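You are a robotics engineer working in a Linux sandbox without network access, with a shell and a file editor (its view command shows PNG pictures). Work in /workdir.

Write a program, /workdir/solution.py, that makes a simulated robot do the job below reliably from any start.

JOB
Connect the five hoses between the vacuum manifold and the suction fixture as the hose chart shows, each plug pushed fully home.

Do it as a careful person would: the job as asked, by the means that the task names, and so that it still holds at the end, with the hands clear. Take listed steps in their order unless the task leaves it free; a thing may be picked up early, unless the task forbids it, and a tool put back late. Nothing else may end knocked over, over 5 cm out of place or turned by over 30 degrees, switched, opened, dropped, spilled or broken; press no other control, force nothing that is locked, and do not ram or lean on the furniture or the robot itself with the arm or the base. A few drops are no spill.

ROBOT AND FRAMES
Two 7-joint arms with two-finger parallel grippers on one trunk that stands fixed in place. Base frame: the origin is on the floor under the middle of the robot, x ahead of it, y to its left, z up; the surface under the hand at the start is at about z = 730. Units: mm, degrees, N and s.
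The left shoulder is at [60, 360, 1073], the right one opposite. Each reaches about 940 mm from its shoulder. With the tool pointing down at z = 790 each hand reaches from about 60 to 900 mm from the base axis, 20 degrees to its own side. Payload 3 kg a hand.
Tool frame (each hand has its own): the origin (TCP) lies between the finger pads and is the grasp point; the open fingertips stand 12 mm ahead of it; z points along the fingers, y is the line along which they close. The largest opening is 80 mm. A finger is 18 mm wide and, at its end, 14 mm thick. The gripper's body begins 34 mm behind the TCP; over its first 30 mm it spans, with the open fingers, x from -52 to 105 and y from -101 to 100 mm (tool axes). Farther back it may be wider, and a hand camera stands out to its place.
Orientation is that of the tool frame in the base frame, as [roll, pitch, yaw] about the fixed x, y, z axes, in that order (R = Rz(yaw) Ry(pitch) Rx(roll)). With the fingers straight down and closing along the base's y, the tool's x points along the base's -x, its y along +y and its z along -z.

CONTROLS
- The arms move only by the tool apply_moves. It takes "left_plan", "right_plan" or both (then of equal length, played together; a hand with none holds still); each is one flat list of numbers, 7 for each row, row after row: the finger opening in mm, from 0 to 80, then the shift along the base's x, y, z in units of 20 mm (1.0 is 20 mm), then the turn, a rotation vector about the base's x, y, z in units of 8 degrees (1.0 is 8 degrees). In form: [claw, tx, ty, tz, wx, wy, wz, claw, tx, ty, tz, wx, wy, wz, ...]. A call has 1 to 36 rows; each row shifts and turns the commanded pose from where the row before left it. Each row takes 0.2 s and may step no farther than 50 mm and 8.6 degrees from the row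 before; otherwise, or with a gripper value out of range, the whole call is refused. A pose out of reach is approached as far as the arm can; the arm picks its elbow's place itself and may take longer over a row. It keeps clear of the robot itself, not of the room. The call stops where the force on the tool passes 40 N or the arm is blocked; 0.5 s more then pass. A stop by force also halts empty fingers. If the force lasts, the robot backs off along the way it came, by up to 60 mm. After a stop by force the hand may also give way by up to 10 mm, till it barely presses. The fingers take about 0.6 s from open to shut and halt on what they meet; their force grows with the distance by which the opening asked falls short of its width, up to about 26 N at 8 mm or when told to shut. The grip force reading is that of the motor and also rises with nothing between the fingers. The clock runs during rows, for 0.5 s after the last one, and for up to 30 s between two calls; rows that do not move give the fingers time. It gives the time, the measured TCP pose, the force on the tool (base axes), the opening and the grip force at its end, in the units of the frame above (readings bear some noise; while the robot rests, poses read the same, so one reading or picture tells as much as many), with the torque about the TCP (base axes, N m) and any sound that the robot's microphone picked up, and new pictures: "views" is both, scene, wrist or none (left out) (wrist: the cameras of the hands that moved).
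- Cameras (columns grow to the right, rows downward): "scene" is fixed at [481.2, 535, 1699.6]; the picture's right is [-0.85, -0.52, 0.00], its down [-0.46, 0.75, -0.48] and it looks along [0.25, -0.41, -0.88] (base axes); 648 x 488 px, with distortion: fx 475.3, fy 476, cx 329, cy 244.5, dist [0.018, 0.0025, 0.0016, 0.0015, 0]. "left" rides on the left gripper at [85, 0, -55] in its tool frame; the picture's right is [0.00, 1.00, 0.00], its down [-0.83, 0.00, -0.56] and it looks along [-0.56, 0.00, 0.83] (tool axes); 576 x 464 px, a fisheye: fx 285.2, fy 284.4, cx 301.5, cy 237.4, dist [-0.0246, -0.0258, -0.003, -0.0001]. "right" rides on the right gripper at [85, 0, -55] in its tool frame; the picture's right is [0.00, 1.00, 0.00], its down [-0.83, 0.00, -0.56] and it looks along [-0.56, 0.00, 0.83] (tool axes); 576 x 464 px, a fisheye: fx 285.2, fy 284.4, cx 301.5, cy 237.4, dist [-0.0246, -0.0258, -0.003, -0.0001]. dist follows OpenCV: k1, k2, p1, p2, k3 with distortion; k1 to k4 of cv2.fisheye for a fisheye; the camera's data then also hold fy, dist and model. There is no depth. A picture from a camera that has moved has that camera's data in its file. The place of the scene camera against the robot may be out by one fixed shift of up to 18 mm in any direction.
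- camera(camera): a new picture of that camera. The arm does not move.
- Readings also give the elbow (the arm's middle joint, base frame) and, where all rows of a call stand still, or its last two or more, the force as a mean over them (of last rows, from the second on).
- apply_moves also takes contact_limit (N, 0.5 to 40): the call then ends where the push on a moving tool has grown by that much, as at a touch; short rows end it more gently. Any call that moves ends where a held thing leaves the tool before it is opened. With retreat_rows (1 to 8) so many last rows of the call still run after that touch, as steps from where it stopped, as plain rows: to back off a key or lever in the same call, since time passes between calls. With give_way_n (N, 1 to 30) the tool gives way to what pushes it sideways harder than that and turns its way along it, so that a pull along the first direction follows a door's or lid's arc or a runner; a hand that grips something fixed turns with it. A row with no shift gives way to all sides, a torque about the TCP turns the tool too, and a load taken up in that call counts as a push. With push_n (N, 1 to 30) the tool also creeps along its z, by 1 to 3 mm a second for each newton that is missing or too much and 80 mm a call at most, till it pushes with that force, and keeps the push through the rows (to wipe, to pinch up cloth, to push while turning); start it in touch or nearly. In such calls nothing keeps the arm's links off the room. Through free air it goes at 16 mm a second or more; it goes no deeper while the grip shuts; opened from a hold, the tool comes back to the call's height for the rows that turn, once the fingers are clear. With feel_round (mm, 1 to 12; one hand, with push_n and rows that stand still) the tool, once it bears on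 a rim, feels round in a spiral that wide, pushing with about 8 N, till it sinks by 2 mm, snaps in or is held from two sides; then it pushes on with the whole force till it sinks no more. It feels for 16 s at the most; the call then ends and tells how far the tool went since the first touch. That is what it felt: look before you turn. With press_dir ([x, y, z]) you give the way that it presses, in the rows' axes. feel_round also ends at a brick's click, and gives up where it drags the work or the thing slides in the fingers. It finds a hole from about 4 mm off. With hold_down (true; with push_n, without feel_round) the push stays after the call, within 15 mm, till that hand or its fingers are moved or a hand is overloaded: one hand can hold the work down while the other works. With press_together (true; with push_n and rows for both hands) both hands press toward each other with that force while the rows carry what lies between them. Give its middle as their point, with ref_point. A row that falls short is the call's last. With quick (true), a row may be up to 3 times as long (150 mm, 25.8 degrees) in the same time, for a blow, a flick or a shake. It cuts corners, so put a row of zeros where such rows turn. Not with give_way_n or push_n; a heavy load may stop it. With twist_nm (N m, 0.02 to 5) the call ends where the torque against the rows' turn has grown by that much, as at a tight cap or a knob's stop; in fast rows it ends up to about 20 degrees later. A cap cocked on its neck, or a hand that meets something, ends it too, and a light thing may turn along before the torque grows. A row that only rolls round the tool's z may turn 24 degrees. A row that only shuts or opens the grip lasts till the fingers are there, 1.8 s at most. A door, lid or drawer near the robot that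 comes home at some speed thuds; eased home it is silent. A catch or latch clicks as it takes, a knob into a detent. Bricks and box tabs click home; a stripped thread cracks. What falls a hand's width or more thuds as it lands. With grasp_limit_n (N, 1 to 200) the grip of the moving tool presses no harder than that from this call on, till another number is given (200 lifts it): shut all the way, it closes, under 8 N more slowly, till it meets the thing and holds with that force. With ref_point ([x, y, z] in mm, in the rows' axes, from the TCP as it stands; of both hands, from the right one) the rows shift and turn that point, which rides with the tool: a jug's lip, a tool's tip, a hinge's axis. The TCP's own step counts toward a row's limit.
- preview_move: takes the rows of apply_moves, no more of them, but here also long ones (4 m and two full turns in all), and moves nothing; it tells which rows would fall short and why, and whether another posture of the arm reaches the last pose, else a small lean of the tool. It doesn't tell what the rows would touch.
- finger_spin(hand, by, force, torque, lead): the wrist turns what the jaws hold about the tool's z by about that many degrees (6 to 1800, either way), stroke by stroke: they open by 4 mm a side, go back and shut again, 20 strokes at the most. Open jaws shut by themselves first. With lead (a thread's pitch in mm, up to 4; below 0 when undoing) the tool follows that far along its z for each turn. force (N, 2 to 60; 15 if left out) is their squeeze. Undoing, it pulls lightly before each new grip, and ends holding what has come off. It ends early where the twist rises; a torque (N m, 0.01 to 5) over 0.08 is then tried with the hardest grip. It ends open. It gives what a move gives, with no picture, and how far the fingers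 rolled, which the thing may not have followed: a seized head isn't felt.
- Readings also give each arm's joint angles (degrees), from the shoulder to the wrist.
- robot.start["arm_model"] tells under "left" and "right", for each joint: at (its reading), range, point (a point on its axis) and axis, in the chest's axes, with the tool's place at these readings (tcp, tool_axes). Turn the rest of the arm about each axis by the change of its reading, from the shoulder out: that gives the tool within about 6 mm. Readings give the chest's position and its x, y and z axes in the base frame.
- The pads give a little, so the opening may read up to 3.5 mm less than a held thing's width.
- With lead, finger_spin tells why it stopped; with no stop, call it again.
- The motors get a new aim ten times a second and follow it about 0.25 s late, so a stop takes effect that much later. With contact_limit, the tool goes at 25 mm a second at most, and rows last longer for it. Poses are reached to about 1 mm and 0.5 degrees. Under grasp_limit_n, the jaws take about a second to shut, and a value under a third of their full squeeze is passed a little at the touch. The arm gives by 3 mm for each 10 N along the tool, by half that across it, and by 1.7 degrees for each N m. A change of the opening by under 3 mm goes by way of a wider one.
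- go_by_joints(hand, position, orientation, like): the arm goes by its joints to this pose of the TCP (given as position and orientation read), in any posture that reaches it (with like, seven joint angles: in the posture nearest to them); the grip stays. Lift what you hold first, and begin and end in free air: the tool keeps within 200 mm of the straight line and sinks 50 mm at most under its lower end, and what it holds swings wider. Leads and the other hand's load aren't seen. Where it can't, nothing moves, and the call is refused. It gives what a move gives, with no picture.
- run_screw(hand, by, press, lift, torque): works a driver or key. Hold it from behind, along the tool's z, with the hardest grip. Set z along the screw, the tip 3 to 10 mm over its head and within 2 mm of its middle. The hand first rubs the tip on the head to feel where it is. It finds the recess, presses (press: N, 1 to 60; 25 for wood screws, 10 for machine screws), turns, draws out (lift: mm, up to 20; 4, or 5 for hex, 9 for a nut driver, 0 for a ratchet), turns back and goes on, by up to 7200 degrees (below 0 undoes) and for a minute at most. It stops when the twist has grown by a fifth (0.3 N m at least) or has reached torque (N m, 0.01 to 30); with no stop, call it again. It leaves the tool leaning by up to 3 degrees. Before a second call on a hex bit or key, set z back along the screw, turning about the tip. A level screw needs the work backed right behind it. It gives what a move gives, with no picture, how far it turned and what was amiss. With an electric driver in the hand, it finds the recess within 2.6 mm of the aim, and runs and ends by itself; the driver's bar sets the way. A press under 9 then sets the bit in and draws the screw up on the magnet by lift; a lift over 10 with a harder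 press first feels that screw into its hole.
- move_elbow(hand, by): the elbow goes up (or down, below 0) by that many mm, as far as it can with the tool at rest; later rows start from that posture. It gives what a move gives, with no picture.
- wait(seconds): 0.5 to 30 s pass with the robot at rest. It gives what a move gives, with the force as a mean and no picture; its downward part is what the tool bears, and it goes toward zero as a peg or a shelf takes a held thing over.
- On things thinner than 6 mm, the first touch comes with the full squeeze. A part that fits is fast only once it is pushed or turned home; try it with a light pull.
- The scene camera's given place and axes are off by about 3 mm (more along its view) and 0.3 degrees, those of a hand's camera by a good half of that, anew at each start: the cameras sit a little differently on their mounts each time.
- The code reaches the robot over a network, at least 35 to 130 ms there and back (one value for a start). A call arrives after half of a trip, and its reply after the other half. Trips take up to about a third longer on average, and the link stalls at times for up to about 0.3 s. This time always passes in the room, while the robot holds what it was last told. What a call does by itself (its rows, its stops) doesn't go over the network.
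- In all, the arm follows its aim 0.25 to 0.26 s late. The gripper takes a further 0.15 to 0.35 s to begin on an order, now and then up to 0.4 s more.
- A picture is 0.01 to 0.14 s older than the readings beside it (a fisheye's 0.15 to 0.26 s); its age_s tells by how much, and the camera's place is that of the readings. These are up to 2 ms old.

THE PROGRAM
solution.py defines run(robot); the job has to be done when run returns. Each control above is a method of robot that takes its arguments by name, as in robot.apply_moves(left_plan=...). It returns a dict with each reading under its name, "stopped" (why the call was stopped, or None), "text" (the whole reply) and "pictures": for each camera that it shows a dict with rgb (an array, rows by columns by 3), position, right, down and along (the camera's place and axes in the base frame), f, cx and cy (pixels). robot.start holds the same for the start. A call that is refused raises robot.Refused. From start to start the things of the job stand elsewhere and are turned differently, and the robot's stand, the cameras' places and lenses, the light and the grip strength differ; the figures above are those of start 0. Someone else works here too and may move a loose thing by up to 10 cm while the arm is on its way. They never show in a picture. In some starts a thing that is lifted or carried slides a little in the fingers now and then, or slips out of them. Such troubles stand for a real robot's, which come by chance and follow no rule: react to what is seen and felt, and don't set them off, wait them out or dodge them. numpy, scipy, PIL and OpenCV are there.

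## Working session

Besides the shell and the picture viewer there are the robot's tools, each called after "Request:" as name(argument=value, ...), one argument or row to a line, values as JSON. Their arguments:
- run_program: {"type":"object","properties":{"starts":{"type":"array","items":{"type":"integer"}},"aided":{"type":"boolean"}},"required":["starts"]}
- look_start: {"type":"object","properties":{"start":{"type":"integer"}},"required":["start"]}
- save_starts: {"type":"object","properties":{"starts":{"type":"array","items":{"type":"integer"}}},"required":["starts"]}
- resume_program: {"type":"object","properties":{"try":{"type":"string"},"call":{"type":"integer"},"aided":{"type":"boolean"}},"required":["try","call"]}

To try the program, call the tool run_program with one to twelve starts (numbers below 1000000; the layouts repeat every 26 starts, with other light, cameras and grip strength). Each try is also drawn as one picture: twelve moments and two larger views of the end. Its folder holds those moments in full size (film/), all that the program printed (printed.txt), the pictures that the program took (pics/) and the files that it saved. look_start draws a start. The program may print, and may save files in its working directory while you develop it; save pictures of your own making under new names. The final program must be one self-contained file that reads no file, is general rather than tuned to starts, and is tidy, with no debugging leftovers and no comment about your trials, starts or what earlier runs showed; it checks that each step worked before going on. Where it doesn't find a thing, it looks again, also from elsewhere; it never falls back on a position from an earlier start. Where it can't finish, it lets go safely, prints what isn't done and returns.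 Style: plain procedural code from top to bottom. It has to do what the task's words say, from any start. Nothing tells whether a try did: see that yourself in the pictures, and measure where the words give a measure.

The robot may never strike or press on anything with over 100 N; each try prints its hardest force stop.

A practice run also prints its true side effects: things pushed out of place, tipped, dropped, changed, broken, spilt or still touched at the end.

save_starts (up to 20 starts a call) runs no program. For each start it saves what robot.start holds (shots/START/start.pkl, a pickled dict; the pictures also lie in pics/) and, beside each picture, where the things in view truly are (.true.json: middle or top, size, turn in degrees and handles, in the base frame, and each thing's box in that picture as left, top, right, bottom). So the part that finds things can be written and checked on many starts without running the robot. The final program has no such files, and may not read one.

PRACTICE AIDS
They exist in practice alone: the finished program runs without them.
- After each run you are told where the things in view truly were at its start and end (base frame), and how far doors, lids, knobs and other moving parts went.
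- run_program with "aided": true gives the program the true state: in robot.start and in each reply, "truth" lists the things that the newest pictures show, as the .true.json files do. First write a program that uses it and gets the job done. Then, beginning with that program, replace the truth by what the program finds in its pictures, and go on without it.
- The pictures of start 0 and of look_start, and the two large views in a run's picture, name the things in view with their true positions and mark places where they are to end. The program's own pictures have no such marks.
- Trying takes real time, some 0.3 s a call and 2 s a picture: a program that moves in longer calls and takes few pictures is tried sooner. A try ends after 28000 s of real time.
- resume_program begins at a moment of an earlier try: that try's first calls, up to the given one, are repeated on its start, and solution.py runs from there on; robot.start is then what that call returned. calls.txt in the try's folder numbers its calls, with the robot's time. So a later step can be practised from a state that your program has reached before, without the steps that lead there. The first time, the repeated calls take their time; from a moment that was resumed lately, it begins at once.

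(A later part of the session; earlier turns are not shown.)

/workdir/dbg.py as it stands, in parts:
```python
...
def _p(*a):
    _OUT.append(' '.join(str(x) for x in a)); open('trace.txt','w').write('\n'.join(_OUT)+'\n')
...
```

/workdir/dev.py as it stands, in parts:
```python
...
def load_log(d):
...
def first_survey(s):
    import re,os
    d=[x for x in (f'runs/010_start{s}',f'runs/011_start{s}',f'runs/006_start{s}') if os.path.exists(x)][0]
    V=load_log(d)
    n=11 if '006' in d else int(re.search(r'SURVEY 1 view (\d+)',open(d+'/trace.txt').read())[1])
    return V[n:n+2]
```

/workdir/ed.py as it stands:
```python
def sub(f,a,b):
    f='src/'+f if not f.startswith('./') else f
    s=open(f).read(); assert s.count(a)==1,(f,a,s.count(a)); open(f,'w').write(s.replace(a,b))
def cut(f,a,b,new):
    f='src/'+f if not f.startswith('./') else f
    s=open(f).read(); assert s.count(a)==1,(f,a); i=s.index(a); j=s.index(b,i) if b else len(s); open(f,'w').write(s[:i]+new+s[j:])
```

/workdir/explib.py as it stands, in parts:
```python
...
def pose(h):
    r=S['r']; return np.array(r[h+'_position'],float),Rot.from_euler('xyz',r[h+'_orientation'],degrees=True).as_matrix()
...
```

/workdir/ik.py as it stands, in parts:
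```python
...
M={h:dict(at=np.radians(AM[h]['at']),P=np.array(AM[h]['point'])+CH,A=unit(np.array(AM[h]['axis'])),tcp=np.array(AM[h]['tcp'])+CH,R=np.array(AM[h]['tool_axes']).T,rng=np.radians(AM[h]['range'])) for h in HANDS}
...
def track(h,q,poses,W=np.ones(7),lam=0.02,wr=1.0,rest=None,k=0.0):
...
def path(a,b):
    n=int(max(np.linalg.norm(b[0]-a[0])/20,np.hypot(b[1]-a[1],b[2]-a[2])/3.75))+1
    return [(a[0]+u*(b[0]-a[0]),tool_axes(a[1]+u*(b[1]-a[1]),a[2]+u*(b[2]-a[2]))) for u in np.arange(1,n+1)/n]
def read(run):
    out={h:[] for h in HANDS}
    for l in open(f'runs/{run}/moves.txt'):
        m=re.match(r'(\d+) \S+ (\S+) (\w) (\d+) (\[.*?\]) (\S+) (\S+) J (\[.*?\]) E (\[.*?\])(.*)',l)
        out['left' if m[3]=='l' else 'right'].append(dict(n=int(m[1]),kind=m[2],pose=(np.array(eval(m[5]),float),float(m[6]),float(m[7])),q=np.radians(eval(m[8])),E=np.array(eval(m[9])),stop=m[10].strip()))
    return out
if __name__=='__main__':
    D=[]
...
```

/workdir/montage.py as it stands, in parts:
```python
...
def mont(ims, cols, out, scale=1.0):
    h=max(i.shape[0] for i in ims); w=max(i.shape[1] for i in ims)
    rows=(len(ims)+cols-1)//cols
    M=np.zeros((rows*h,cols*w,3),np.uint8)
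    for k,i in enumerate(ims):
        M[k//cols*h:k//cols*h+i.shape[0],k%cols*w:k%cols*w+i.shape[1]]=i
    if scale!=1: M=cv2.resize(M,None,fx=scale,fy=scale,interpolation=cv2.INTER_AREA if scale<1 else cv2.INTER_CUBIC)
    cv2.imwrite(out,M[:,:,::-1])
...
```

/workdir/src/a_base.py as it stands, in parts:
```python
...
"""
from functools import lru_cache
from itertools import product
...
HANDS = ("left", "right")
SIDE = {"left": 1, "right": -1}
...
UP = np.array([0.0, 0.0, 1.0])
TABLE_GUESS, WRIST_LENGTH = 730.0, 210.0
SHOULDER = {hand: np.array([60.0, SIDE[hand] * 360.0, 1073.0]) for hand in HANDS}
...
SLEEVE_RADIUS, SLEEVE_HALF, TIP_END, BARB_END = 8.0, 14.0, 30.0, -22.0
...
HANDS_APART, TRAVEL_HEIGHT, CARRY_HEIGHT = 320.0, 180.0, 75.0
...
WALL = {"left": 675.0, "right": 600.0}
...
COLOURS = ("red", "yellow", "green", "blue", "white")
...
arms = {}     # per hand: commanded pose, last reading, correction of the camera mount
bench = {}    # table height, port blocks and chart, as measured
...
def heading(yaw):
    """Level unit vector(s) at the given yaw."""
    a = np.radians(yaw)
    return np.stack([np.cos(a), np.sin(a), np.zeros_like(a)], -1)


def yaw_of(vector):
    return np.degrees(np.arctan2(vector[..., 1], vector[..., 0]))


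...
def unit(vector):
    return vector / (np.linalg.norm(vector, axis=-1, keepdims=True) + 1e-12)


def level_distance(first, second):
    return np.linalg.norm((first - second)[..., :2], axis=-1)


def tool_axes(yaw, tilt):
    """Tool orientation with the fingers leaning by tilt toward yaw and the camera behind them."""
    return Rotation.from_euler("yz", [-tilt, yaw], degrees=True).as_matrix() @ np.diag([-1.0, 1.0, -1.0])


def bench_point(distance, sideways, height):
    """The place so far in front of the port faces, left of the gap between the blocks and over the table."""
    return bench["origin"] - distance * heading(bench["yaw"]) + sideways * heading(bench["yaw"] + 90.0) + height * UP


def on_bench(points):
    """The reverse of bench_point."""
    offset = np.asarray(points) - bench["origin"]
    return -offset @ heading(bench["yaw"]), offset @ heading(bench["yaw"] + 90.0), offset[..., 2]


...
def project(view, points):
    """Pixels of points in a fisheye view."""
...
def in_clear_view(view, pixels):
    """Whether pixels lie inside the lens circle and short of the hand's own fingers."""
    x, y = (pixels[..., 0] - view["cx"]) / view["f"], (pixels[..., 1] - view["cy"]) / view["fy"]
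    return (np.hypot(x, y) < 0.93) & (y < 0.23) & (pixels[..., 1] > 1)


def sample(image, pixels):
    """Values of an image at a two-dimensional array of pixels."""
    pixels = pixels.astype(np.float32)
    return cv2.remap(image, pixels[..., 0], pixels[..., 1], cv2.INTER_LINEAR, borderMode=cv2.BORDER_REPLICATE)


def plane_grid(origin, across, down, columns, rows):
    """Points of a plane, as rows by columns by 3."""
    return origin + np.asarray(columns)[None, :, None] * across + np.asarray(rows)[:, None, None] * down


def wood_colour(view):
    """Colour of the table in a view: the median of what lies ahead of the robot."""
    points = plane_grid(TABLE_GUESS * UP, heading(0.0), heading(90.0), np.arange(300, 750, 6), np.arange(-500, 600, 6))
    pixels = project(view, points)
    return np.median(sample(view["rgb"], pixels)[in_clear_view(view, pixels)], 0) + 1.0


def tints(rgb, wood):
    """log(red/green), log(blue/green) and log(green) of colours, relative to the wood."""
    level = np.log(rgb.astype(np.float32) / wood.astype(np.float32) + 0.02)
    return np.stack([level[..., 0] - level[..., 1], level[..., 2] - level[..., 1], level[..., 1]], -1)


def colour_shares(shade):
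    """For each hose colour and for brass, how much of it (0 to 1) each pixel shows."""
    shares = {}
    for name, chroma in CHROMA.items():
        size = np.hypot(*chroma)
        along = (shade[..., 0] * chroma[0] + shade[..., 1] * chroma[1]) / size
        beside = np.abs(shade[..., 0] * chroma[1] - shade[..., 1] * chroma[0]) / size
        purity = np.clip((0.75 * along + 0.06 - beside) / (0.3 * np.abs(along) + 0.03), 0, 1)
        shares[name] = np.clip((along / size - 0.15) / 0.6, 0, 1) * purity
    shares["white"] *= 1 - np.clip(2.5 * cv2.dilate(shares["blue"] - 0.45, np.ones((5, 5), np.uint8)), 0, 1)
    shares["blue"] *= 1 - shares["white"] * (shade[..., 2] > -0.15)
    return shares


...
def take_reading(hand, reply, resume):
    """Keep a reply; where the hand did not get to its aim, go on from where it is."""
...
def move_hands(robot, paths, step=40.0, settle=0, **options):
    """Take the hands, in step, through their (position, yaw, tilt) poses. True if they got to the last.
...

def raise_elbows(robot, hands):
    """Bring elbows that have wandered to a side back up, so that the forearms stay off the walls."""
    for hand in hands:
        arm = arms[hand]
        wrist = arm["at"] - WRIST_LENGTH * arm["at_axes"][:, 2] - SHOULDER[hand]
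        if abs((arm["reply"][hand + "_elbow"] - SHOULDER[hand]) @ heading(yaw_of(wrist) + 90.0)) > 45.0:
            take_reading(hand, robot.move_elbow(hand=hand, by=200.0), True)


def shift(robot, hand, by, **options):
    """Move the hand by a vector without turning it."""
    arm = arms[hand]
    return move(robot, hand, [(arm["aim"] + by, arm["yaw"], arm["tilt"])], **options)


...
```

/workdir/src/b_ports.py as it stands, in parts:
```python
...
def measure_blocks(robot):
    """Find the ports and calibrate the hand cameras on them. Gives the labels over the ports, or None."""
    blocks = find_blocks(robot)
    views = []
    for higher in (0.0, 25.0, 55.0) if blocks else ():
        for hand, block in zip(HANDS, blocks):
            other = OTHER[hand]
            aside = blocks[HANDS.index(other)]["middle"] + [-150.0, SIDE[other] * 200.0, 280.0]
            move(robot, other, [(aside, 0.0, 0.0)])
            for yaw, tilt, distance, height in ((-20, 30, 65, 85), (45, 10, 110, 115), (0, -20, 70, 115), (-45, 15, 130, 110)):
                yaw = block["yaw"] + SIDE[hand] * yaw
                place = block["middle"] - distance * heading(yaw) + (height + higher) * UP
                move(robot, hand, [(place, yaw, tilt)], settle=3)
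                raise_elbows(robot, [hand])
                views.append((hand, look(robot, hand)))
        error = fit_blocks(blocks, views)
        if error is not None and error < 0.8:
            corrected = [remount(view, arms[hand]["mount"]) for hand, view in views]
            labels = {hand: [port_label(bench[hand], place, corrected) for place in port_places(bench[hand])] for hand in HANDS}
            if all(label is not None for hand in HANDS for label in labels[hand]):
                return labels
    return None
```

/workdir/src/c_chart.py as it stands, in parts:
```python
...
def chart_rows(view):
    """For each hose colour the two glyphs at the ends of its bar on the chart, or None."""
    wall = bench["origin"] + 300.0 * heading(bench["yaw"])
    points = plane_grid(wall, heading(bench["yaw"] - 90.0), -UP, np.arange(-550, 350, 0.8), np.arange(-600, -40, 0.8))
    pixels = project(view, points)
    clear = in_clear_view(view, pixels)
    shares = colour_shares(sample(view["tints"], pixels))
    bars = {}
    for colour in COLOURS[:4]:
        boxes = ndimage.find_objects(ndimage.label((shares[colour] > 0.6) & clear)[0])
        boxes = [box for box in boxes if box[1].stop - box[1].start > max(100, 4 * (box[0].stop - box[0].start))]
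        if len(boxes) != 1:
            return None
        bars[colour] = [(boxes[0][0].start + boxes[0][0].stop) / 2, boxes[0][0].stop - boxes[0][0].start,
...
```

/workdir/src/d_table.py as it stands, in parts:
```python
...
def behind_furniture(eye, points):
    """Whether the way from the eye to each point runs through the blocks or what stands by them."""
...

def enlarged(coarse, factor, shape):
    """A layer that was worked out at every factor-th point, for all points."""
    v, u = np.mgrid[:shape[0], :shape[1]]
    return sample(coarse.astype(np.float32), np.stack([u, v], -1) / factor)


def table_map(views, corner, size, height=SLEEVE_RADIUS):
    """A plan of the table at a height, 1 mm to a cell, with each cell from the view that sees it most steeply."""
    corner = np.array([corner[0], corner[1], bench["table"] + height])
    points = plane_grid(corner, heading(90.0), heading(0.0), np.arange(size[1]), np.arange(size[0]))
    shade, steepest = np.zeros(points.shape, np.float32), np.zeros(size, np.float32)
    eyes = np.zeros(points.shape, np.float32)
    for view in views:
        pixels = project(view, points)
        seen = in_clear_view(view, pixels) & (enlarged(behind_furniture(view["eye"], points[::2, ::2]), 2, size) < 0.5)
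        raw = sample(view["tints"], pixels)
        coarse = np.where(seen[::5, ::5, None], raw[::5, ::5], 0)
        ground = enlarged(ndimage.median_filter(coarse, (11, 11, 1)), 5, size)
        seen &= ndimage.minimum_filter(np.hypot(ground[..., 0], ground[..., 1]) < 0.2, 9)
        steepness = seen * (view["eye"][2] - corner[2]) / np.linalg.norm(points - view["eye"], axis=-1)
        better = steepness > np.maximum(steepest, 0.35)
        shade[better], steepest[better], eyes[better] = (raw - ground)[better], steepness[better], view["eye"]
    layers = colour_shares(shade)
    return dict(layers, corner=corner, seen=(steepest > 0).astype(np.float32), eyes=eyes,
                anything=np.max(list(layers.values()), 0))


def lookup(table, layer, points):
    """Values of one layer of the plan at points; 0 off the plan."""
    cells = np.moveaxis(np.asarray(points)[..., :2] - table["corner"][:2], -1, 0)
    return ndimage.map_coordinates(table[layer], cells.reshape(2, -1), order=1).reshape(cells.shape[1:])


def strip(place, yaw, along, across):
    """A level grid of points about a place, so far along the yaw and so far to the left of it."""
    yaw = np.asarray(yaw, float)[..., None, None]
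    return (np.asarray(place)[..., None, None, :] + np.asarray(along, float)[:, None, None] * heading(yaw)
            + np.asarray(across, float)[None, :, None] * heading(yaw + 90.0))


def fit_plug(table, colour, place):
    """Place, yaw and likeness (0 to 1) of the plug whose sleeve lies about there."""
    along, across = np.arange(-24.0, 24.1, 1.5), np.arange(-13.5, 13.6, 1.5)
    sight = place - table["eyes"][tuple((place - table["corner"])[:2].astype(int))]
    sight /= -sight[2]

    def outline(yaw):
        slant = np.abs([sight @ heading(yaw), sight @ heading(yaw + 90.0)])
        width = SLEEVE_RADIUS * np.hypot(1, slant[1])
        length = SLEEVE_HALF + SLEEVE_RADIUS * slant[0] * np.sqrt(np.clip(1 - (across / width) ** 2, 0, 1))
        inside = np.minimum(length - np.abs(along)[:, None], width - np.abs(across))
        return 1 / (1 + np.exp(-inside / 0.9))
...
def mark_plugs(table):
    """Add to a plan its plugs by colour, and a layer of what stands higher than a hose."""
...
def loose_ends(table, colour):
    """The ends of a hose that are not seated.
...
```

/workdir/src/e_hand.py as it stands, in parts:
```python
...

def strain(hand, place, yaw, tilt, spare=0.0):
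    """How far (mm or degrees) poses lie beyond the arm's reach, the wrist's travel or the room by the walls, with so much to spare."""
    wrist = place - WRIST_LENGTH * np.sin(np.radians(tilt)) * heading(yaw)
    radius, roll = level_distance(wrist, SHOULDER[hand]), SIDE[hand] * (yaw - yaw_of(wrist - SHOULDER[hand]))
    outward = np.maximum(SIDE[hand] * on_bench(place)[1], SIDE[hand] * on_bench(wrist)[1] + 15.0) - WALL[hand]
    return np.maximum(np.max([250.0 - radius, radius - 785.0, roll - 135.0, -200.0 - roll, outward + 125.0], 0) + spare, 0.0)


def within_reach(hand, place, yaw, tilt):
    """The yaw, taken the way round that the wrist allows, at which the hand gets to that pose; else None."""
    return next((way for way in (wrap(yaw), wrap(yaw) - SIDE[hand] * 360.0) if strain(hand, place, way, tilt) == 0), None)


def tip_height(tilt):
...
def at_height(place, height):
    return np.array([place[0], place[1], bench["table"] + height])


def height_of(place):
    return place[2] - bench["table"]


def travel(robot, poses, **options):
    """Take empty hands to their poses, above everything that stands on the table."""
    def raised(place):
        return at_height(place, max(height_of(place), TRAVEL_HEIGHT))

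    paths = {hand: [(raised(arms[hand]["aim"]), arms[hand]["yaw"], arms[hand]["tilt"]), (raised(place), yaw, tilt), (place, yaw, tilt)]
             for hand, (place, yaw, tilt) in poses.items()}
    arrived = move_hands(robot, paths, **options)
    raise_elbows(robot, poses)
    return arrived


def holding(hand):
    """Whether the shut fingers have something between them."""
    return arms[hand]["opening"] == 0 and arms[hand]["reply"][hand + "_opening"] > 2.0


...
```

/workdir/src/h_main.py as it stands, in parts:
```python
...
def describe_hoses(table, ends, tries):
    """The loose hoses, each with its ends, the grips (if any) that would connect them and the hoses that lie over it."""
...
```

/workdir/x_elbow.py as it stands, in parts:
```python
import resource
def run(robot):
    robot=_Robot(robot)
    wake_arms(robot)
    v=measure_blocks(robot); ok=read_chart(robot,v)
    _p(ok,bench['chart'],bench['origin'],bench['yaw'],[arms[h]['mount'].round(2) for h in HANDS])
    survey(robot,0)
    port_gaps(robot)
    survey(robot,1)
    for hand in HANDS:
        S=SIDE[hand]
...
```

```bash
cd /workdir && python3 - <<'E'
from ed import *
cut('a_base.py','def raise_elbows(robot, hands):','def shift(robot','''def swing(robot, hand, place, yaw, tilt):
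    """Take a hand through free air by its joints, into the posture with the elbow up. False if that is refused.

    Straight moves let the elbow wander, in time against the walls; this brings it back.
    """
    bearing = yaw_of(place - SHOULDER[hand])
    posture = [-SIDE[hand] * bearing, 15.0, 0.0, 130.0, 0.0, 45.0, SIDE[hand] * (yaw - bearing)]
    orientation = Rotation.from_matrix(tool_axes(yaw, tilt)).as_euler("xyz", degrees=True)
    try:
        reply = robot.go_by_joints(hand=hand, position=place.tolist(), orientation=orientation.tolist(), like=np.array(posture).tolist())
    except robot.Refused as e:
        _p('REFUSED',e)
        return False
    arms[hand]["yaw"] = yaw
    take_reading(hand, reply, True)
    _p('  swing',hand,(arms[hand]['at']-place).round(1),round(arms[hand]['yaw']-yaw,1),round(arms[hand]['tilt']-tilt,1),reply['text'][:0])
    return True


''')
sub('b_ports.py','''                raise_elbows(robot, [hand])
''','')
cut('e_hand.py','def travel(robot, poses, **options):','def holding','''def travel(robot, poses, **options):
    """Take empty hands to their poses, above everything that stands on the table."""
    def raised(place):
        return at_height(place, max(height_of(place), TRAVEL_HEIGHT))

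    low = {hand: [(raised(arms[hand]["aim"]), arms[hand]["yaw"], arms[hand]["tilt"])]
           for hand in poses if height_of(arms[hand]["aim"]) < TRAVEL_HEIGHT - 10.0}
    if low:
        move_hands(robot, low)
    for hand, (place, yaw, tilt) in poses.items():
        swing(robot, hand, raised(place), yaw, tilt)
    return move_hands(robot, {hand: [(raised(pose[0]), *pose[1:]), pose] for hand, pose in poses.items()}, **options)


''')
# leaner table map
cut('d_table.py','def enlarged(coarse','def lookup','''def enlarged(coarse, factor, shape):
    """A layer that was worked out at every factor-th point, for all points."""
    v, u = np.indices(shape, np.float32) / factor
    return sample(coarse.astype(np.float32), np.stack([u, v], -1))


def table_map(views, corner, size, height=SLEEVE_RADIUS):
    """A plan of the table at a height, 1 mm to a cell, with each cell from the view that sees it most steeply."""
    corner = np.array([corner[0], corner[1], bench["table"] + height])
    points = plane_grid(corner, heading(90.0), heading(0.0), np.arange(0, size[1] + 3, 3), np.arange(0, size[0] + 3, 3))
    shade, steepest, source = np.zeros((*size, 3), np.float32), np.zeros(size, np.float32), np.zeros(size, np.uint8)
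    for number, view in enumerate(views):
        pixels = enlarged(project(view, points), 3, size)
        seen = in_clear_view(view, pixels) & (enlarged(behind_furniture(view["eye"], points), 3, size) < 0.5)
        raw = sample(view["tints"], pixels)
        coarse = np.where(seen[::5, ::5, None], raw[::5, ::5], 0)
        ground = enlarged(ndimage.median_filter(coarse, (11, 11, 1)), 5, size)
        seen &= ndimage.minimum_filter(np.hypot(ground[..., 0], ground[..., 1]) < 0.2, 9)
        steepness = seen * enlarged(unit(view["eye"] - points)[..., 2], 3, size)
        better = steepness > np.maximum(steepest, 0.35)
        shade[better], steepest[better], source[better] = (raw - ground)[better], steepness[better], number
    layers = colour_shares(shade)
    return dict(layers, corner=corner, seen=(steepest > 0).astype(np.float32), source=source,
                eyes=[view["eye"] for view in views], anything=reduce(np.maximum, layers.values()))


''')
sub('d_table.py','''table["eyes"][tuple((place - table["corner"])[:2].astype(int))]''','''table["eyes"][table["source"][tuple((place - table["corner"])[:2].astype(int))]]''')
sub('a_base.py','from functools import lru_cache','from functools import lru_cache, reduce')
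sub('a_base.py','''        size = np.hypot(*chroma)
''','''        size = float(np.hypot(*chroma))
''')
sub('c_chart.py','''    points = plane_grid(wall, heading(bench["yaw"] - 90.0), -UP, np.arange(-550, 350, 0.8), np.arange(-600, -40, 0.8))
    pixels = project(view, points)
''','''    points = plane_grid(wall, heading(bench["yaw"] - 90.0), -UP, np.arange(-550, 354, 4.0), np.arange(-600, -36, 4.0))
    pixels = enlarged(project(view, points), 5, (700, 1125))
''')
s=open('src/d_table.py').read(); i=s.index('def enlarged('); j=s.index('def table_map'); f=s[i:j]; open('src/d_table.py','w').write(s[:i]+s[j:])
sub('a_base.py','def plane_grid(',f+'def plane_grid(')
E
cat > mem.py <<'E'
exec(open('dev.py').read())
import tracemalloc,time,resource
V=load_log('runs/020_start11'); print(resource.getrusage(0).ru_maxrss//1024)
tracemalloc.start()
t=time.time(); T=mark_plugs(table_map(V[11:13],bench["origin"][:2]-[530.0,600.0],(730,1300))); print(time.time()-t,np.array(tracemalloc.get_traced_memory())>>20,{k:v.dtype for k,v in T.items() if hasattr(v,'dtype')}); tracemalloc.reset_peak()
print([(p['place'].round(1),round(p['yaw'])) for c in COLOURS for p in T['plugs'][c]])
print(chart_rows(V[10]) is not None,np.array(tracemalloc.get_traced_memory())>>20)
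E
python3 mem.py; python3 build.py dbg.py x_elbow.py
```

```text
191
3.519561529159546 [33 92] {'red': dtype('float32'), 'yellow': dtype('float32'), 'green': dtype('float32'), 'blue': dtype('float32'), 'white': dtype('float32'), 'brass': dtype('float32'), 'corner': dtype('float64'), 'seen': dtype('float32'), 'source': dtype('uint8'), 'anything': dtype('float32'), 'bulky': dtype('float32')}
[(array([530.2, -85.6, 736.3]), -119), (array([597.6, 432. , 736.3]), 87), (array([659.9, 365.5, 736.3]), 89), (array([ 653.8, -165.9,  736.3]), -91), (array([ 408.3, -278.7,  736.3]), -92), (array([429.6, 252.4, 736.3]), 89), (array([ 613. , -273.2,  736.3]), -89), (array([645.3, 251. , 736.3]), 73), (array([530.5, 217.3, 736.3]), 91), (array([ 544.1, -314.7,  736.3]), -89)]
True [33 83]
```

Request:
run_program(
  starts=[10,14],
  aided=true,
)

```text
start 10: the program ran to its end; ended at 187 s after 104 calls; force stops 0; side effects: none; picture: runs/021_start10/film.png
truly, at the start (base frame, mm): red hose middle [482.0, 186.0, 735.0]; red hose plug middle [499.0, 454.0, 738.0], turned -2.0 degrees; red hose plug middle [427.0, -74.0, 738.0], turned 159.0 degrees; yellow hose middle [583.0, 184.0, 734.0]; yellow hose plug middle [567.0, 453.0, 738.0], turned -179.0 degrees; yellow hose plug middle [600.0, -84.0, 738.0], turned 10.0 degrees; green hose middle [470.0, 83.0, 737.0]; green hose plug middle [482.0, 349.0, 738.0], turned 4.0 degrees; green hose plug middle [411.0, -179.0, 738.0], turned 165.0 degrees; blue hose middle [662.0, 191.0, 736.0]; blue hose plug middle [687.0, 457.0, 738.0], turned -1.0 degrees; blue hose plug middle [579.0, -61.0, 739.0], turned 180.0 degrees; white hose middle [644.0, 59.0, 734.0]; white hose plug middle [606.0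, 324.0, 738.0], turned 7.0 degrees; white hose plug middle [690.0, -206.0, 738.0], turned 35.0 degrees
truly, at the end (base frame, mm): red hose middle [482.0, 186.0, 735.0]; red hose plug middle [499.0, 454.0, 738.0], turned -2.0 degrees; red hose plug middle [427.0, -74.0, 738.0], turned 159.0 degrees; yellow hose middle [583.0, 184.0, 734.0]; yellow hose plug middle [567.0, 453.0, 738.0], turned -179.0 degrees; yellow hose plug middle [600.0, -84.0, 738.0], turned 10.0 degrees; green hose middle [470.0, 83.0, 737.0]; green hose plug middle [482.0, 349.0, 738.0], turned 4.0 degrees; green hose plug middle [411.0, -179.0, 738.0], turned 165.0 degrees; blue hose middle [662.0, 191.0, 736.0]; blue hose plug middle [687.0, 457.0, 738.0], turned -1.0 degrees; blue hose plug middle [579.0, -61.0, 739.0], turned 180.0 degrees; white hose middle [644.0, 59.0, 734.0]; white hose plug middle [606.0, 324.0, 738.0], turned 7.0 degrees; white hose plug middle [690.0, -206.0, 738.0], turned 35.0 degrees

start 14: the program ran to its end; ended at 185 s after 104 calls; force stops 0; side effects: none; picture: runs/021_start14/film.png
truly, at the start (base frame, mm): red hose middle [534.0, 155.0, 736.0]; red hose plug middle [501.0, 421.0, 738.0], turned -172.0 degrees; red hose plug middle [616.0, -96.0, 738.0], turned 29.0 degrees; yellow hose middle [625.0, 197.0, 734.0]; yellow hose plug middle [587.0, 462.0, 738.0], turned 151.0 degrees; yellow hose plug middle [688.0, -64.0, 738.0], turned 17.0 degrees; green hose middle [561.0, 88.0, 734.0]; green hose plug middle [574.0, 357.0, 738.0], turned -1.0 degrees; green hose plug middle [544.0, -180.0, 738.0], turned -180.0 degrees; blue hose middle [741.0, 133.0, 734.0]; blue hose plug middle [725.0, 401.0, 738.0],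 turned 17.0 degrees; blue hose plug middle [757.0, -136.0, 738.0], turned 15.0 degrees; white hose middle [672.0, 133.0, 736.0]; white hose plug middle [682.0, 402.0, 739.0], turned -156.0 degrees; white hose plug middle [658.0, -136.0, 738.0], turned -5.0 degrees
truly, at the end (base frame, mm): red hose middle [534.0, 155.0, 736.0]; red hose plug middle [501.0, 421.0, 738.0], turned -172.0 degrees; red hose plug middle [616.0, -96.0, 738.0], turned 29.0 degrees; yellow hose middle [625.0, 197.0, 734.0]; yellow hose plug middle [587.0, 462.0, 738.0], turned 151.0 degrees; yellow hose plug middle [688.0, -64.0, 738.0], turned 17.0 degrees; green hose middle [561.0, 88.0, 734.0]; green hose plug middle [574.0, 357.0, 738.0], turned -1.0 degrees; green hose plug middle [544.0, -180.0, 738.0], turned -180.0 degrees; blue hose middle [741.0, 133.0, 734.0]; blue hose plug middle [725.0, 401.0, 738.0], turned 17.0 degrees; blue hose plug middle [757.0, -136.0, 738.0], turned 15.0 degrees; white hose middle [672.0, 133.0, 736.0]; white hose plug middle [682.0, 402.0, 739.0], turned -156.0 degrees; white hose plug middle [658.0, -136.0, 738.0], turned -5.0 degrees
```

```bash
cd /workdir && grep -v "^pose\|^True\|SURVEY\|gaps" runs/021_start10/trace.txt | cut -c1-230 | awk 'NR<8 || /REF|rss|\. (left|right)/'; grep -h "REF\|rss\|\. \(left\|right\)" runs/021_start14/trace.txt | cut -c1-230; grep -h swing runs/021_*/trace.txt | tr -d '[]' | awk '{e=sqrt($3*$3+$4*$4+$5*$5); if(e>m)m=e; a=sqrt($6*$6+$7*$7); if(a>n)n=a} END{print m,n}'; awk '$1>48' runs/021_start10/moves.txt | cut -d' ' -f2,3,4,6- | tr -d ',[]' | sed 's/apply //' | awk 'NR<22||NR>30'
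```

```text
fit 0.12936450448995881
     . left [150.3, 250.0, 330.1] SHORT 107 F [0, 0, 0] o 0.0
  swing left [-0.3  0.   0.1] 0.2 0.1 
     . right [149.7, -250.0, 329.9] SHORT 161 F [-1, 0, -1] o 0.0
  swing right [ 0.3  0.  -0.1] 0.0 -0.0 
     . left [-0.4, 150.2, 400.0] SHORT 194 F [0, 0, 0] o 0.0
  swing left [ 0.4  0.2 -0. ] -0.3 0.0 
     . left [150.6, 249.8, 330.1] SHORT 194 F [0, 0, 0] o 0.0
     . left [29.0, 184.8, 179.9] SHORT 203 F [0, 1, 0] o 0.0
     . right [28.7, -184.9, 179.9] SHORT 204 F [-1, 0, 1] o 0.0
     . left [290.3, 209.4, 309.8] SHORT 292 F [0, 0, 0] o 0.0
     . right [290.4, -209.9, 310.3] SHORT 292 F [0, 0, 0] o 0.0
     . left [109.9, 170.1, 299.6] SHORT 185 F [1, 0, -1] o 0.0
     . right [110.0, -170.2, 300.3] SHORT 184 F [0, 1, 0] o 0.0
     . right [282.7, -419.9, 495.2] SHORT 361 F [0, 0, 0] o 0.0
     . left [35.0, -243.7, 179.8] SHORT 437 F [0, 0, 0] o 0.0
     . left [330.4, 267.0, 180.1] SHORT 591 F [0, 0, 0] o 0.0
     . left [369.6, 266.9, 180.1] SHORT 40 F [0, 1, -1] o 0.0
     . left [370.1, 199.8, 179.6] SHORT 67 F [1, -1, 0] o 0.0
     . left [370.1, 200.0, 135.1] SHORT 95 F [0, 0, 1] o 0.0
     . left [300.0, 460.3, 179.9] SHORT 270 F [0, 0, 0] o 0.0
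     . left [250.0, 429.8, 179.9] SHORT 58 F [1, -2, 0] o 0.0
     . left [300.4, 99.7, 180.0] SHORT 334 F [0, 0, 0] o 0.0
     . left [0.3, 440.5, 179.6] SHORT 454 F [1, 0, 1] o 0.0
     . left [149.8, 249.8, 329.8] SHORT 285 F [0, -1, 0] o 0.0
     . right [149.1, -250.9, 329.8] SHORT 271 F [0, 1, 0] o 0.0
     . right [370.3, -267.3, 180.0] SHORT 267 F [0, 0, 0] o 0.0
     . right [369.7, -199.9, 179.8] SHORT 67 F [0, 0, 0] o 0.0
     . right [250.2, -429.7, 179.5] SHORT 259 F [0, 1, 0] o 0.0
     . right [-0.1, -439.8, 180.5] SHORT 250 F [1, 0, 0] o 0.0
     . right [150.6, -249.6, 330.4] SHORT 286 F [0, 0, -1] o 0.0
rss 293
     . left [150.1, 249.7, 329.8] SHORT 104 F [1, 0, 0] o 0.2
     . right [149.9, -250.3, 330.0] SHORT 162 F [-1, 0, 1] o 0.0
     . left [-0.3, 149.1, 399.7] SHORT 194 F [0, 1, 0] o 0.2
     . left [150.3, 251.0, 329.7] SHORT 194 F [0, 1, 0] o 0.2
     . left [28.9, 184.9, 180.1] SHORT 203 F [0, 0, 0] o 0.2
     . right [28.9, -185.6, 179.8] SHORT 204 F [0, 0, 0] o 0.0
     . left [290.0, 210.2, 309.7] SHORT 292 F [-1, 1, -1] o 0.2
     . right [290.2, -209.9, 310.0] SHORT 292 F [0, 0, 0] o 0.0
     . left [109.8, 169.9, 299.6] SHORT 185 F [-1, 0, 0] o 0.2
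     . right [109.6, -170.4, 299.2] SHORT 185 F [0, 1, 0] o 0.0
     . left [330.2, 267.4, 180.4] SHORT 269 F [0, 0, 0] o 0.2
     . left [370.3, 266.8, 180.1] SHORT 40 F [0, -1, 0] o 0.2
     . left [369.9, 200.2, 180.1] SHORT 67 F [1, 0, -1] o 0.2
     . left [299.9, 459.9, 179.7] SHORT 269 F [0, 1, 0] o 0.2
     . left [250.7, 429.7, 179.5] SHORT 58 F [0, 0, -1] o 0.2
     . right [200.3, -239.7, 329.8] SHORT 117 F [-1, 0, 1] o 0.0
     . left [299.8, 99.7, 180.2] SHORT 334 F [0, 0, 1] o 0.2
     . left [0.3, 440.1, 180.4] SHORT 453 F [0, 0, 0] o 0.2
     . left [150.7, 249.8, 329.8] SHORT 285 F [0, 1, 0] o 0.2
     . right [149.7, -249.5, 330.1] SHORT 51 F [0, 0, 0] o 0.0
     . right [329.9, -267.7, 179.4] SHORT 235 F [0, 0, 0] o 0.0
     . right [370.2, -266.9, 179.4] SHORT 40 F [0, 1, 0] o 0.0
     . right [369.8, -200.0, 179.7] SHORT 67 F [0, -1, 1] o 0.0
     . right [250.3, -429.6, 179.9] SHORT 259 F [1, 1, 0] o 0.0
     . right [0.4, -440.6, 180.2] SHORT 250 F [0, 0, 0] o 0.0
     . right [150.1, -250.3, 330.1] SHORT 285 F [0, 1, 0] o 0.0
rss 300
1.31529 0.360555
76.9 go_by r 423 -305 1225 0 -15 J 8 -34 0 129 0 86 8 E -52 -374 1379 
77.9 r 423 -305 1225 0 0 J 8 -34 0 129 0 86 9 E -46 -375 1381 
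80.7 go_by l 671 -129 910 0 -15 J 50 46 -12 78 -5 42 45 E 258 160 1232 
83.0 l 672 -132 870 0 18 J 49 50 -12 77 -5 40 46 E 264 148 1211 
84.4 l 671 -131 821 0 18 J 49 55 -11 76 -4 36 46 E 275 143 1189 
85.5 l 670 -131 909 0 18 J 50 47 -12 78 -5 43 46 E 256 152 1231 
88.9 go_by l 375 382 910 0 18 J -33 -27 42 170 0 35 100 E 14 264 1383 
90.5 l 377 382 870 95 18 J -44 -18 50 170 -8 26 108 E 65 279 1389 
92.4 l 376 382 769 95 18 J -121 -22 130 166 -8 4 113 E 201 248 1345 
94.0 l 374 381 911 95 18 J -42 -33 55 169 15 36 89 E 7 220 1366 
95.6 go_by l 336 382 910 95 18 J -46 -46 56 174 52 50 51 E -28 170 1325 
97.2 l 335 382 870 90 0 J -52 -37 67 174 59 40 47 E 18 185 1345 
99.6 l 336 380 768 90 0 J -122 -20 140 164 87 13 22 E 191 247 1349 
102.1 l 334 382 911 90 0 J -48 -50 59 174 55 53 49 E -29 154 1312 
106.0 go_by l 335 314 910 90 0 J 48 -43 -53 174 -48 47 -49 E -10 535 1340 
107.6 l 335 315 870 -90 0 J 55 -33 -63 174 -55 37 -44 E 36 518 1360 
108.4 l 335 315 865 -90 0 J 56 -32 -64 174 -55 35 -44 E 41 513 1361 
109.4 l 335 314 910 -90 0 J 52 -47 -57 173 -53 50 -46 E -11 561 1323 
112.3 go_by l 405 575 910 -90 0 J -24 -7 -9 154 -2 33 -120 E 91 387 1396 
113.8 l 404 576 871 -90 0 J -23 -1 -9 155 0 26 -122 E 127 402 1392 
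115.4 l 406 573 768 -90 0 J -27 20 -3 152 9 8 -128 E 217 446 1342 
139.3 go_by l 705 556 910 100 18 J -15 32 -2 97 2 51 42 E 289 424 1296 
140.9 l 706 555 871 60 0 J -14 36 -3 98 2 46 42 E 304 424 1282 
142.3 l 705 557 820 60 0 J -15 41 -2 97 2 42 42 E 320 430 1257 
143.4 l 705 554 910 60 0 J -14 32 -3 97 2 51 42 E 287 423 1297 
145.2 go_by l 556 365 1060 60 0 J -2 0 2 117 0 77 0 E 144 362 1390 
147.9 go_by r 557 -136 1060 0 0 J 14 8 9 108 5 78 21 E 179 -318 1370 
149.7 l 556 365 1060 0 -15 J -2 1 2 117 0 77 0 E 148 360 1390 
149.7 r 555 -135 1060 0 -15 J 14 8 9 108 5 78 21 E 180 -316 1375 
152.5 go_by r 336 -153 910 0 -15 J 7 -20 34 165 21 34 113 E 11 -320 1392 
154.1 r 336 -151 870 -90 0 J 4 -11 38 166 17 24 116 E 63 -307 1397 
157.0 r 336 -152 769 -90 0 J -69 -34 124 155 81 28 71 E 43 -134 1309 
158.3 r 335 -155 910 -90 0 J -22 -38 69 162 52 47 90 E -71 -223 1338 
162.3 go_by r 336 -85 910 -90 0 J 46 -10 -1 158 0 32 -45 E 80 -339 1399 
163.9 r 335 -85 870 90 0 J 46 -3 0 158 0 24 -45 E 108 -312 1396 
165.4 r 336 -85 770 90 0 J 45 18 0 156 0 7 -45 E 184 -237 1348 
166.8 r 336 -87 910 90 0 J 44 -10 1 158 0 32 -46 E 79 -342 1397 
171.4 go_by r 456 -315 909 90 0 J -23 -8 35 153 -22 39 119 E 105 -329 1393 
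173.2 r 456 -315 871 -90 18 J -78 -8 90 154 -19 32 119 E 134 -301 1388 
175.0 r 457 -317 772 -90 18 J -115 -29 135 151 14 15 98 E 198 -200 1323 
176.3 r 455 -314 905 -90 18 J -62 -24 79 154 11 36 96 E 77 -219 1370 
179.5 go_by r 706 -325 910 -90 18 J 8 28 -5 105 3 48 61 E 279 -340 1316 
181.1 r 706 -325 868 -60 0 J 7 32 -5 105 4 43 61 E 295 -336 1301 
182.4 r 705 -324 820 -60 0 J 7 37 -4 105 4 38 60 E 314 -333 1275 
183.6 r 705 -326 911 -60 0 J 8 28 -6 105 3 48 61 E 277 -336 1317 
184.4 go_by l 555 364 1060 0 -15 J -2 0 2 117 0 77 0 E 143 360 1386 
186.1 go_by r 555 -135 1060 -60 0 J 13 8 10 108 4 78 22 E 177 -319 1374 
187.1 l 555 365 1060 0 -15 J -2 0 2 117 0 77 -1 E 143 360 1386 
187.1 r 556 -136 1059 0 -15 J 13 8 10 108 5 78 21 E 181 -315 1374 
```

```bash
cd /workdir && python3 - <<'E'
from ed import *
sub('a_base.py','''    except robot.Refused as e:
        _p('REFUSED',e)
        return False
    arms[hand]["yaw"] = yaw
    take_reading(hand, reply, True)
    _p('  swing',hand,(arms[hand]['at']-place).round(1),round(arms[hand]['yaw']-yaw,1),round(arms[hand]['tilt']-tilt,1),reply['text'][:0])
    return True
''','''    except robot.Refused:
        return False
    arms[hand].update(aim=place, yaw=yaw)
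    take_reading(hand, reply, True)
    return True
''')
sub('e_hand.py','250.0 - radius','305.0 - radius')
E
cat > ik2.py <<'E'
exec(open('ik.py').read().split("if __name__")[0])
rng=np.random.default_rng(int(sys.argv[2])); 
def nominal(h,pose):
    b=yaw_of(pose[0]-SHOULDER[h]); like=np.radians([-SIDE[h]*b,15,0,130,0,45,SIDE[h]*(pose[1]-b)])
    q=np.clip(like,M[h]['rng'][:,0],M[h]['rng'][:,1]); return track(h,q,[(pose[0],tool_axes(*pose[1:]))]*8,rest=like,k=0.5)[-1][0]
def run_seq(h,way):
    q=nominal(h,way[0]); res=[]
    for a,b in zip(way,way[1:]):
        o=track(h,q,path(a,b)); q=o[-1][0]
        res.append((min(WALL[h]-SIDE[h]*(e[1]-bench['origin'][1]) for _,e,_ in o),max(m for *_,m in o),max(-SIDE[h]*e[1] for _,e,_ in o)))
    return np.array(res)
def looks(h,place,yaw):
    pairs=[strip(at_height(place,140.0),yaw,[ahead],[aside-50.0,aside+50.0])[0] for aside in (0.0,45.0,-45.0,70.0,-70.0) for ahead in (85.0,50.0,20.0,-15.0)]
    p=min(pairs,key=lambda pair:sum(strain(h,x,yaw,0.0) for x in pair)); return [(at_height(p[0],180),yaw,0),(p[0],yaw,0),(p[1],yaw,0)]
out=[]; n=0
while n<int(sys.argv[3]):
    h='right' if rng.random()<0.7 else 'left'; S=SIDE[h]; x0=rng.choice([706,756,806]); bench.update(origin=np.array([x0,115 if h=='right' else 15,730.]),yaw=0.,table=730.)
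    d,s=rng.uniform(60,400),S*rng.uniform(-50,520); p=bench_point(d,s,12)
    if sys.argv[1]=='firm':
        yaw=S*rng.uniform(30,125)
        if strain(h,p,yaw,18.)>0 or d<100 or S*s<80: continue
        ps=S*rng.choice([65,155,245]); G=lambda d,s,z,y=0.:(bench_point(d,s,z),y,18.)
        way=looks(h,p,yaw)+[G(d,s,140,yaw),G(d,s,14,yaw),G(d,s,75,yaw),G(115,ps,75),G(55,ps,45),G(20,ps,45),G(20,ps,180)]; info=(x0,int(d),int(s),int(yaw),ps)
    else:
        yaw=rng.choice([-90,90])+rng.uniform(-40,40); g=p+[*rng.uniform(-200,200,2),0]; y2=yaw+rng.uniform(-35,35)
        if strain(h,p,yaw,0.)>0 or strain(h,g,y2,0.)>0 or not 60<on_bench(g)[0]<400: continue
        way=looks(h,p,yaw)+[(at_height(p,140),yaw,0),(p,yaw,0),(at_height(p,70),yaw,0),(at_height(g,70),y2,0),(g,y2,0),(at_height(g,180),y2,0)]; info=(x0,int(d),int(s),int(yaw),[int(v) for v in on_bench(g)[:2]],int(y2))
    r=run_seq(h,way); n+=1; out.append((r[:,0].min(),r[:,1].max(),h,info,r[:,0].round().astype(int).tolist(),r[:,1].argmax()))
for h in HANDS: print(h,np.percentile([o[0] for o in out if o[2]==h],[0,2,5,10,25,50]).round())
for o in sorted(out,key=lambda o:o[0])[:9]: print(o[2],o[3],o[4])
print('short',[(round(o[1]),o[2],o[3],int(o[5])) for o in out if o[1]>3][:8])
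E
(python3 ik2.py firm 1 250 > v/f.txt & python3 ik2.py shift 2 250 > v/s.txt; wait); cat v/f.txt v/s.txt | sed 's/np.int64//g'
```

```text
left [ 61. 141. 269. 275. 283. 310.]
right [-137.  115.  120.  124.  128.  140.]
right ((756), 330, -469, -36, (-155)) [127, 132, 120, -137, -133, -118, 57, 87, 82]
left ((806), 377, 433, 50, (245)) [297, 289, 296, 61, 68, 87, 147, 177, 178]
right ((706), 311, -320, -87, (-155)) [111, 132, 152, 250, 287, 291, 295, 306, 278]
right ((756), 363, -267, -86, (-65)) [111, 131, 153, 275, 313, 317, 334, 329, 314]
right ((706), 293, -291, -91, (-155)) [115, 131, 149, 279, 314, 299, 301, 306, 278]
right ((756), 341, -316, -93, (-245)) [115, 127, 142, 268, 303, 259, 268, 274, 256]
right ((706), 340, -280, -61, (-65)) [116, 133, 155, 209, 272, 278, 330, 335, 311]
right ((706), 287, -325, -93, (-245)) [117, 128, 141, 265, 300, 255, 262, 277, 252]
right ((706), 330, -399, -103, (-245)) [118, 127, 132, 248, 269, 252, 262, 277, 252]
short [(6, 'right', ((706), 304, -426, -56, (-155)), 3), (4, 'left', ((756), 352, 196, 55, (65)), 3), (8, 'right', ((806), 355, -212, -95, (-245)), 1), (11, 'left', ((756), 370, 503, 97, (65)), 3), (5, 'right', ((806), 376, -401, -66, (-245)), 3), (12, 'right', ((706), 304, -389, -40, (-155)), 3), (4, 'right', ((806), 350, -454, -82, (-245)), 2), (5, 'right', ((806), 382, -315, -76, (-245)), 2)]
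left [239. 251. 263. 267. 300. 345.]
right [111. 119. 126. 129. 149. 192.]
right ((706), 366, -203, -64, [321, -181], -41) [111, 138, 172, 185, 219, 220, 233, 174]
right ((756), 391, -434, 117, [385, -347], 107) [134, 120, 122, 127, 140, 146, 180, 113]
right ((706), 382, -310, 97, [271, -146], 73) [154, 133, 119, 135, 186, 194, 279, 208]
right ((756), 250, -279, -53, [116, -440], -20) [147, 155, 175, 181, 195, 119, 119, 119]
right ((706), 237, -287, -81, [300, -425], -93) [134, 144, 159, 175, 191, 144, 148, 119]
right ((756), 376, -408, 122, [317, -272], 114) [146, 121, 120, 128, 156, 163, 222, 151]
right ((756), 328, -267, -94, [266, -371], -102) [121, 138, 156, 214, 271, 255, 264, 130]
right ((806), 80, -353, -87, [67, -456], -77) [137, 138, 146, 169, 172, 127, 127, 126]
right ((806), 350, -406, -57, [303, -306], -82) [126, 131, 138, 140, 146, 152, 197, 160]
short []
```

```bash
cd /workdir && cat > ik3.py <<'E'
sys_argv=None
import sys; sys.argv=['',0,0,0]
exec(open('ik2.py').read().split("out=[]; n=0")[0])
h='right'; bench.update(origin=np.array([756,15,730.]),yaw=0.,table=730.)
rolls=[-120,-90,-60,-30,-10,10,25,40,55,70,85,100,115,135]
print('    ',' '.join('%9d'%r for r in rolls))
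for R in (305,330,360,400,440,480,540):
    row=[]
    for roll in rolls:
        yaw=-roll; p=at_height(SHOULDER[h]+[R,0,0]+210*np.sin(np.radians(18))*heading(yaw),14)
        way=looks(h,p,yaw)+[(at_height(p,140),yaw,18.),(p,yaw,18.),(at_height(p,75),yaw,18.)]
        q=nominal(h,way[0]); ys=[]; ms=[]
        for a,b in zip(way,way[1:]):
            o=track(h,q,path(a,b)); q=o[-1][0]; ys+=[e[1]+360 for _,e,_ in o]; ms+=[m for *_,m in o]
        row.append('%4d/%3d%s'%(min(ys),max(ys),'!' if max(ms)>5 else ' '))
    print(R,' ',' '.join(row))
E
python3 ik3.py
```

```text
          -120       -90       -60       -30       -10        10        25        40        55        70        85       100       115       135
305    -34/ 78   -37/108   -17/106     6/ 89    -5/182  -143/  2  -182/  2  -254/  6   -26/173!  -11/130    -8/106   -15/ 95   -18/ 94    17/139 
330    -36/ 87   -27/102     1/ 74     7/ 59    -6/ 77  -116/  2  -159/  0  -238/  2   -28/148   -20/110    -9/ 95   -14/ 91   -16/ 97     5/140 
360    -19/ 74    -4/ 74    12/ 46     6/ 31  -100/ 17   -22/114  -126/ -1  -213/  0   -29/112   -22/ 85   -10/ 89!  -16/ 90   -18/101   230/278 
400     -7/ 55    10/ 46     9/ 37   -87/ 32   -30/ 19   -23/ 34   -21/ 87   -14/100   -15/ 56   -17/ 51   -12/ 57   -13/ 96   -14/109   196/254 
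440      5/ 46    13/ 44   -16/ 42   -46/ 34   -19/ 21   -25/ 20   -23/ 42   -17/ 43   -15/ 24   -13/ 14   -14/ 36   -15/ 66   -15/115   162/228 
480     14/ 41     8/ 48   -23/ 46   -34/ 37   -14/ 23   -26/ 13   -25/ 29   -19/ 33   -18/ 27   -16/ 18   -15/ 15   -17/ 46   -17/104   190/243 
540     10/ 48    -5/ 52   -24/ 50   -26/ 40   -11/ 25   -28/  9   -28/ 20   -22/ 25   -21/ 26   -19/ 22   -16/ 18   -19/ 28   -19/ 78   139/204 
```

```bash
cd /workdir && python3 - <<'E'
from ed import *
cut('e_hand.py','def strain(','def within_reach','''def strain(hand, place, yaw, tilt, spare=0.0):
    """How far (mm or degrees) poses lie beyond the arm's reach, the wrist's travel or the room by the walls.

    Fingers that lean the way of the forearm need more distance from the shoulder, or the wrist would fold over.
    """
    wrist = place - WRIST_LENGTH * np.sin(np.radians(tilt)) * heading(yaw)
    radius, roll = level_distance(wrist, SHOULDER[hand]), SIDE[hand] * (yaw - yaw_of(wrist - SHOULDER[hand]))
    nearest = 305.0 + 8.0 * tilt * np.maximum(np.cos(np.radians(roll)), 0.0)
    outward = SIDE[hand] * on_bench(place)[1] + 125.0 - WALL[hand]
    return np.maximum(np.max([nearest - radius, radius - 785.0, roll - 135.0, -200.0 - roll, outward], 0) + spare, 0.0)


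''')
E
grep "  ends" runs/015_start11/trace.txt | sed 's/.*)//' | head -20 | tr '\n' '|'; cat > cr.py <<'E'
exec(open('dev.py').read())
import re
def zoom(V,place,sc=0.5,half=80):
    pts=plane_grid(at_height(place,6)+[half*0.6,half*1.3,0],heading(-90.),heading(180.),np.arange(0,2.6*half,sc),np.arange(0,1.2*half,sc))
    v=V[0] if on_bench(place)[1]>0 else V[1]
    return np.clip(sample(v['rgb'],project(v,pts))*(200*np.array([1,.87,.7])/arms[v['hand']]['wood']/1.1),0,255).astype(np.uint8).copy()
if __name__=='__main__':
  ims=[]
  for s in range(26):
    V=first_survey(s)
    if s==15:
        for v in V: arms[v['hand']]['wood']=wood_colour(v); v['tints']=tints(v['rgb'],arms[v['hand']]['wood'])
    table=mark_plugs(table_map(V,bench["origin"][:2]-[530.0,600.0],(730,1300)))
    ends=[e for c in COLOURS for e in loose_ends(table,c)]; hoses=describe_hoses(table,ends,{})
    U={h['colour']:h['under'] for h in hoses}
    print(s,' '.join(c[0]+'<'+''.join(x[0] for x in u) for c,u in U.items() if u),end=' | ')
    for a in U:
        for b in U[a]:
            if a in U[b] and a<b:
                for x,y in ((a,b),(b,a)):
                    im=zoom(V,U[x][y]); cv2.putText(im,f'{s} {x}<{y}',(3,15),0,0.5,(0,0,0),1); cv2.circle(im,(208,96),10,(0,0,0),1); ims.append(im)
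  mont(ims,4,'v/a.png')
E
python3 cr.py
```

```text
 r<b b<r| r<yb g<y b<r w<ry| r<b y<r g<rby b<r w<ryb| r<yb y<br g<ryb b<ry w<ryb| r<y y<br g<ryb b<ryw w<rb| r<y y<br g<yb b<ry w<rb| r<y y<br g<ybw b<ry w<rb| r<y y<br g<ybw b<ryw w<rb| r<y y<br g<yb b<ryw w<rb| r<y y<br g<ryb b<ry w<rb| r<y y<br g<yb b<ryw w<rb| r<y y<br g<yb b<ryw w<rb| r<y y<br g<yb b<ry w<rb| r<y y<br g<ryb b<ryw w<r| r<y y<rb g<ryb b<ry w<ry| r<yw y<rb g<ryb b<ry| r<y y<rb g<ryb b<ry| r<y y<rb g<rb b<ry| r<y y<rb g<rb b<ry| r<y y<rb g<rb b<ry|0 r<g y<w g<r | 1 w<r | 2 y<r g<r b<rg w<rg | 3 g<r w<y | 4 r<g g<w w<r | 5  | 6 b<y | 7 y<b | 8  | 9  | 10 r<g y<b g<r w<b | 11 r<b b<r w<r | 12 b<y w<b | 13 y<b g<r b<w w<y | 14 y<w g<r | 15 y<b | 16 g<r b<w w<y | 17 r<g | 18 r<y y<w | 19 r<y b<ry | 20 r<gw | 21  | 22  | 23 y<w | 24 r<w w<g | 25 r<g y<w w<b | 
```

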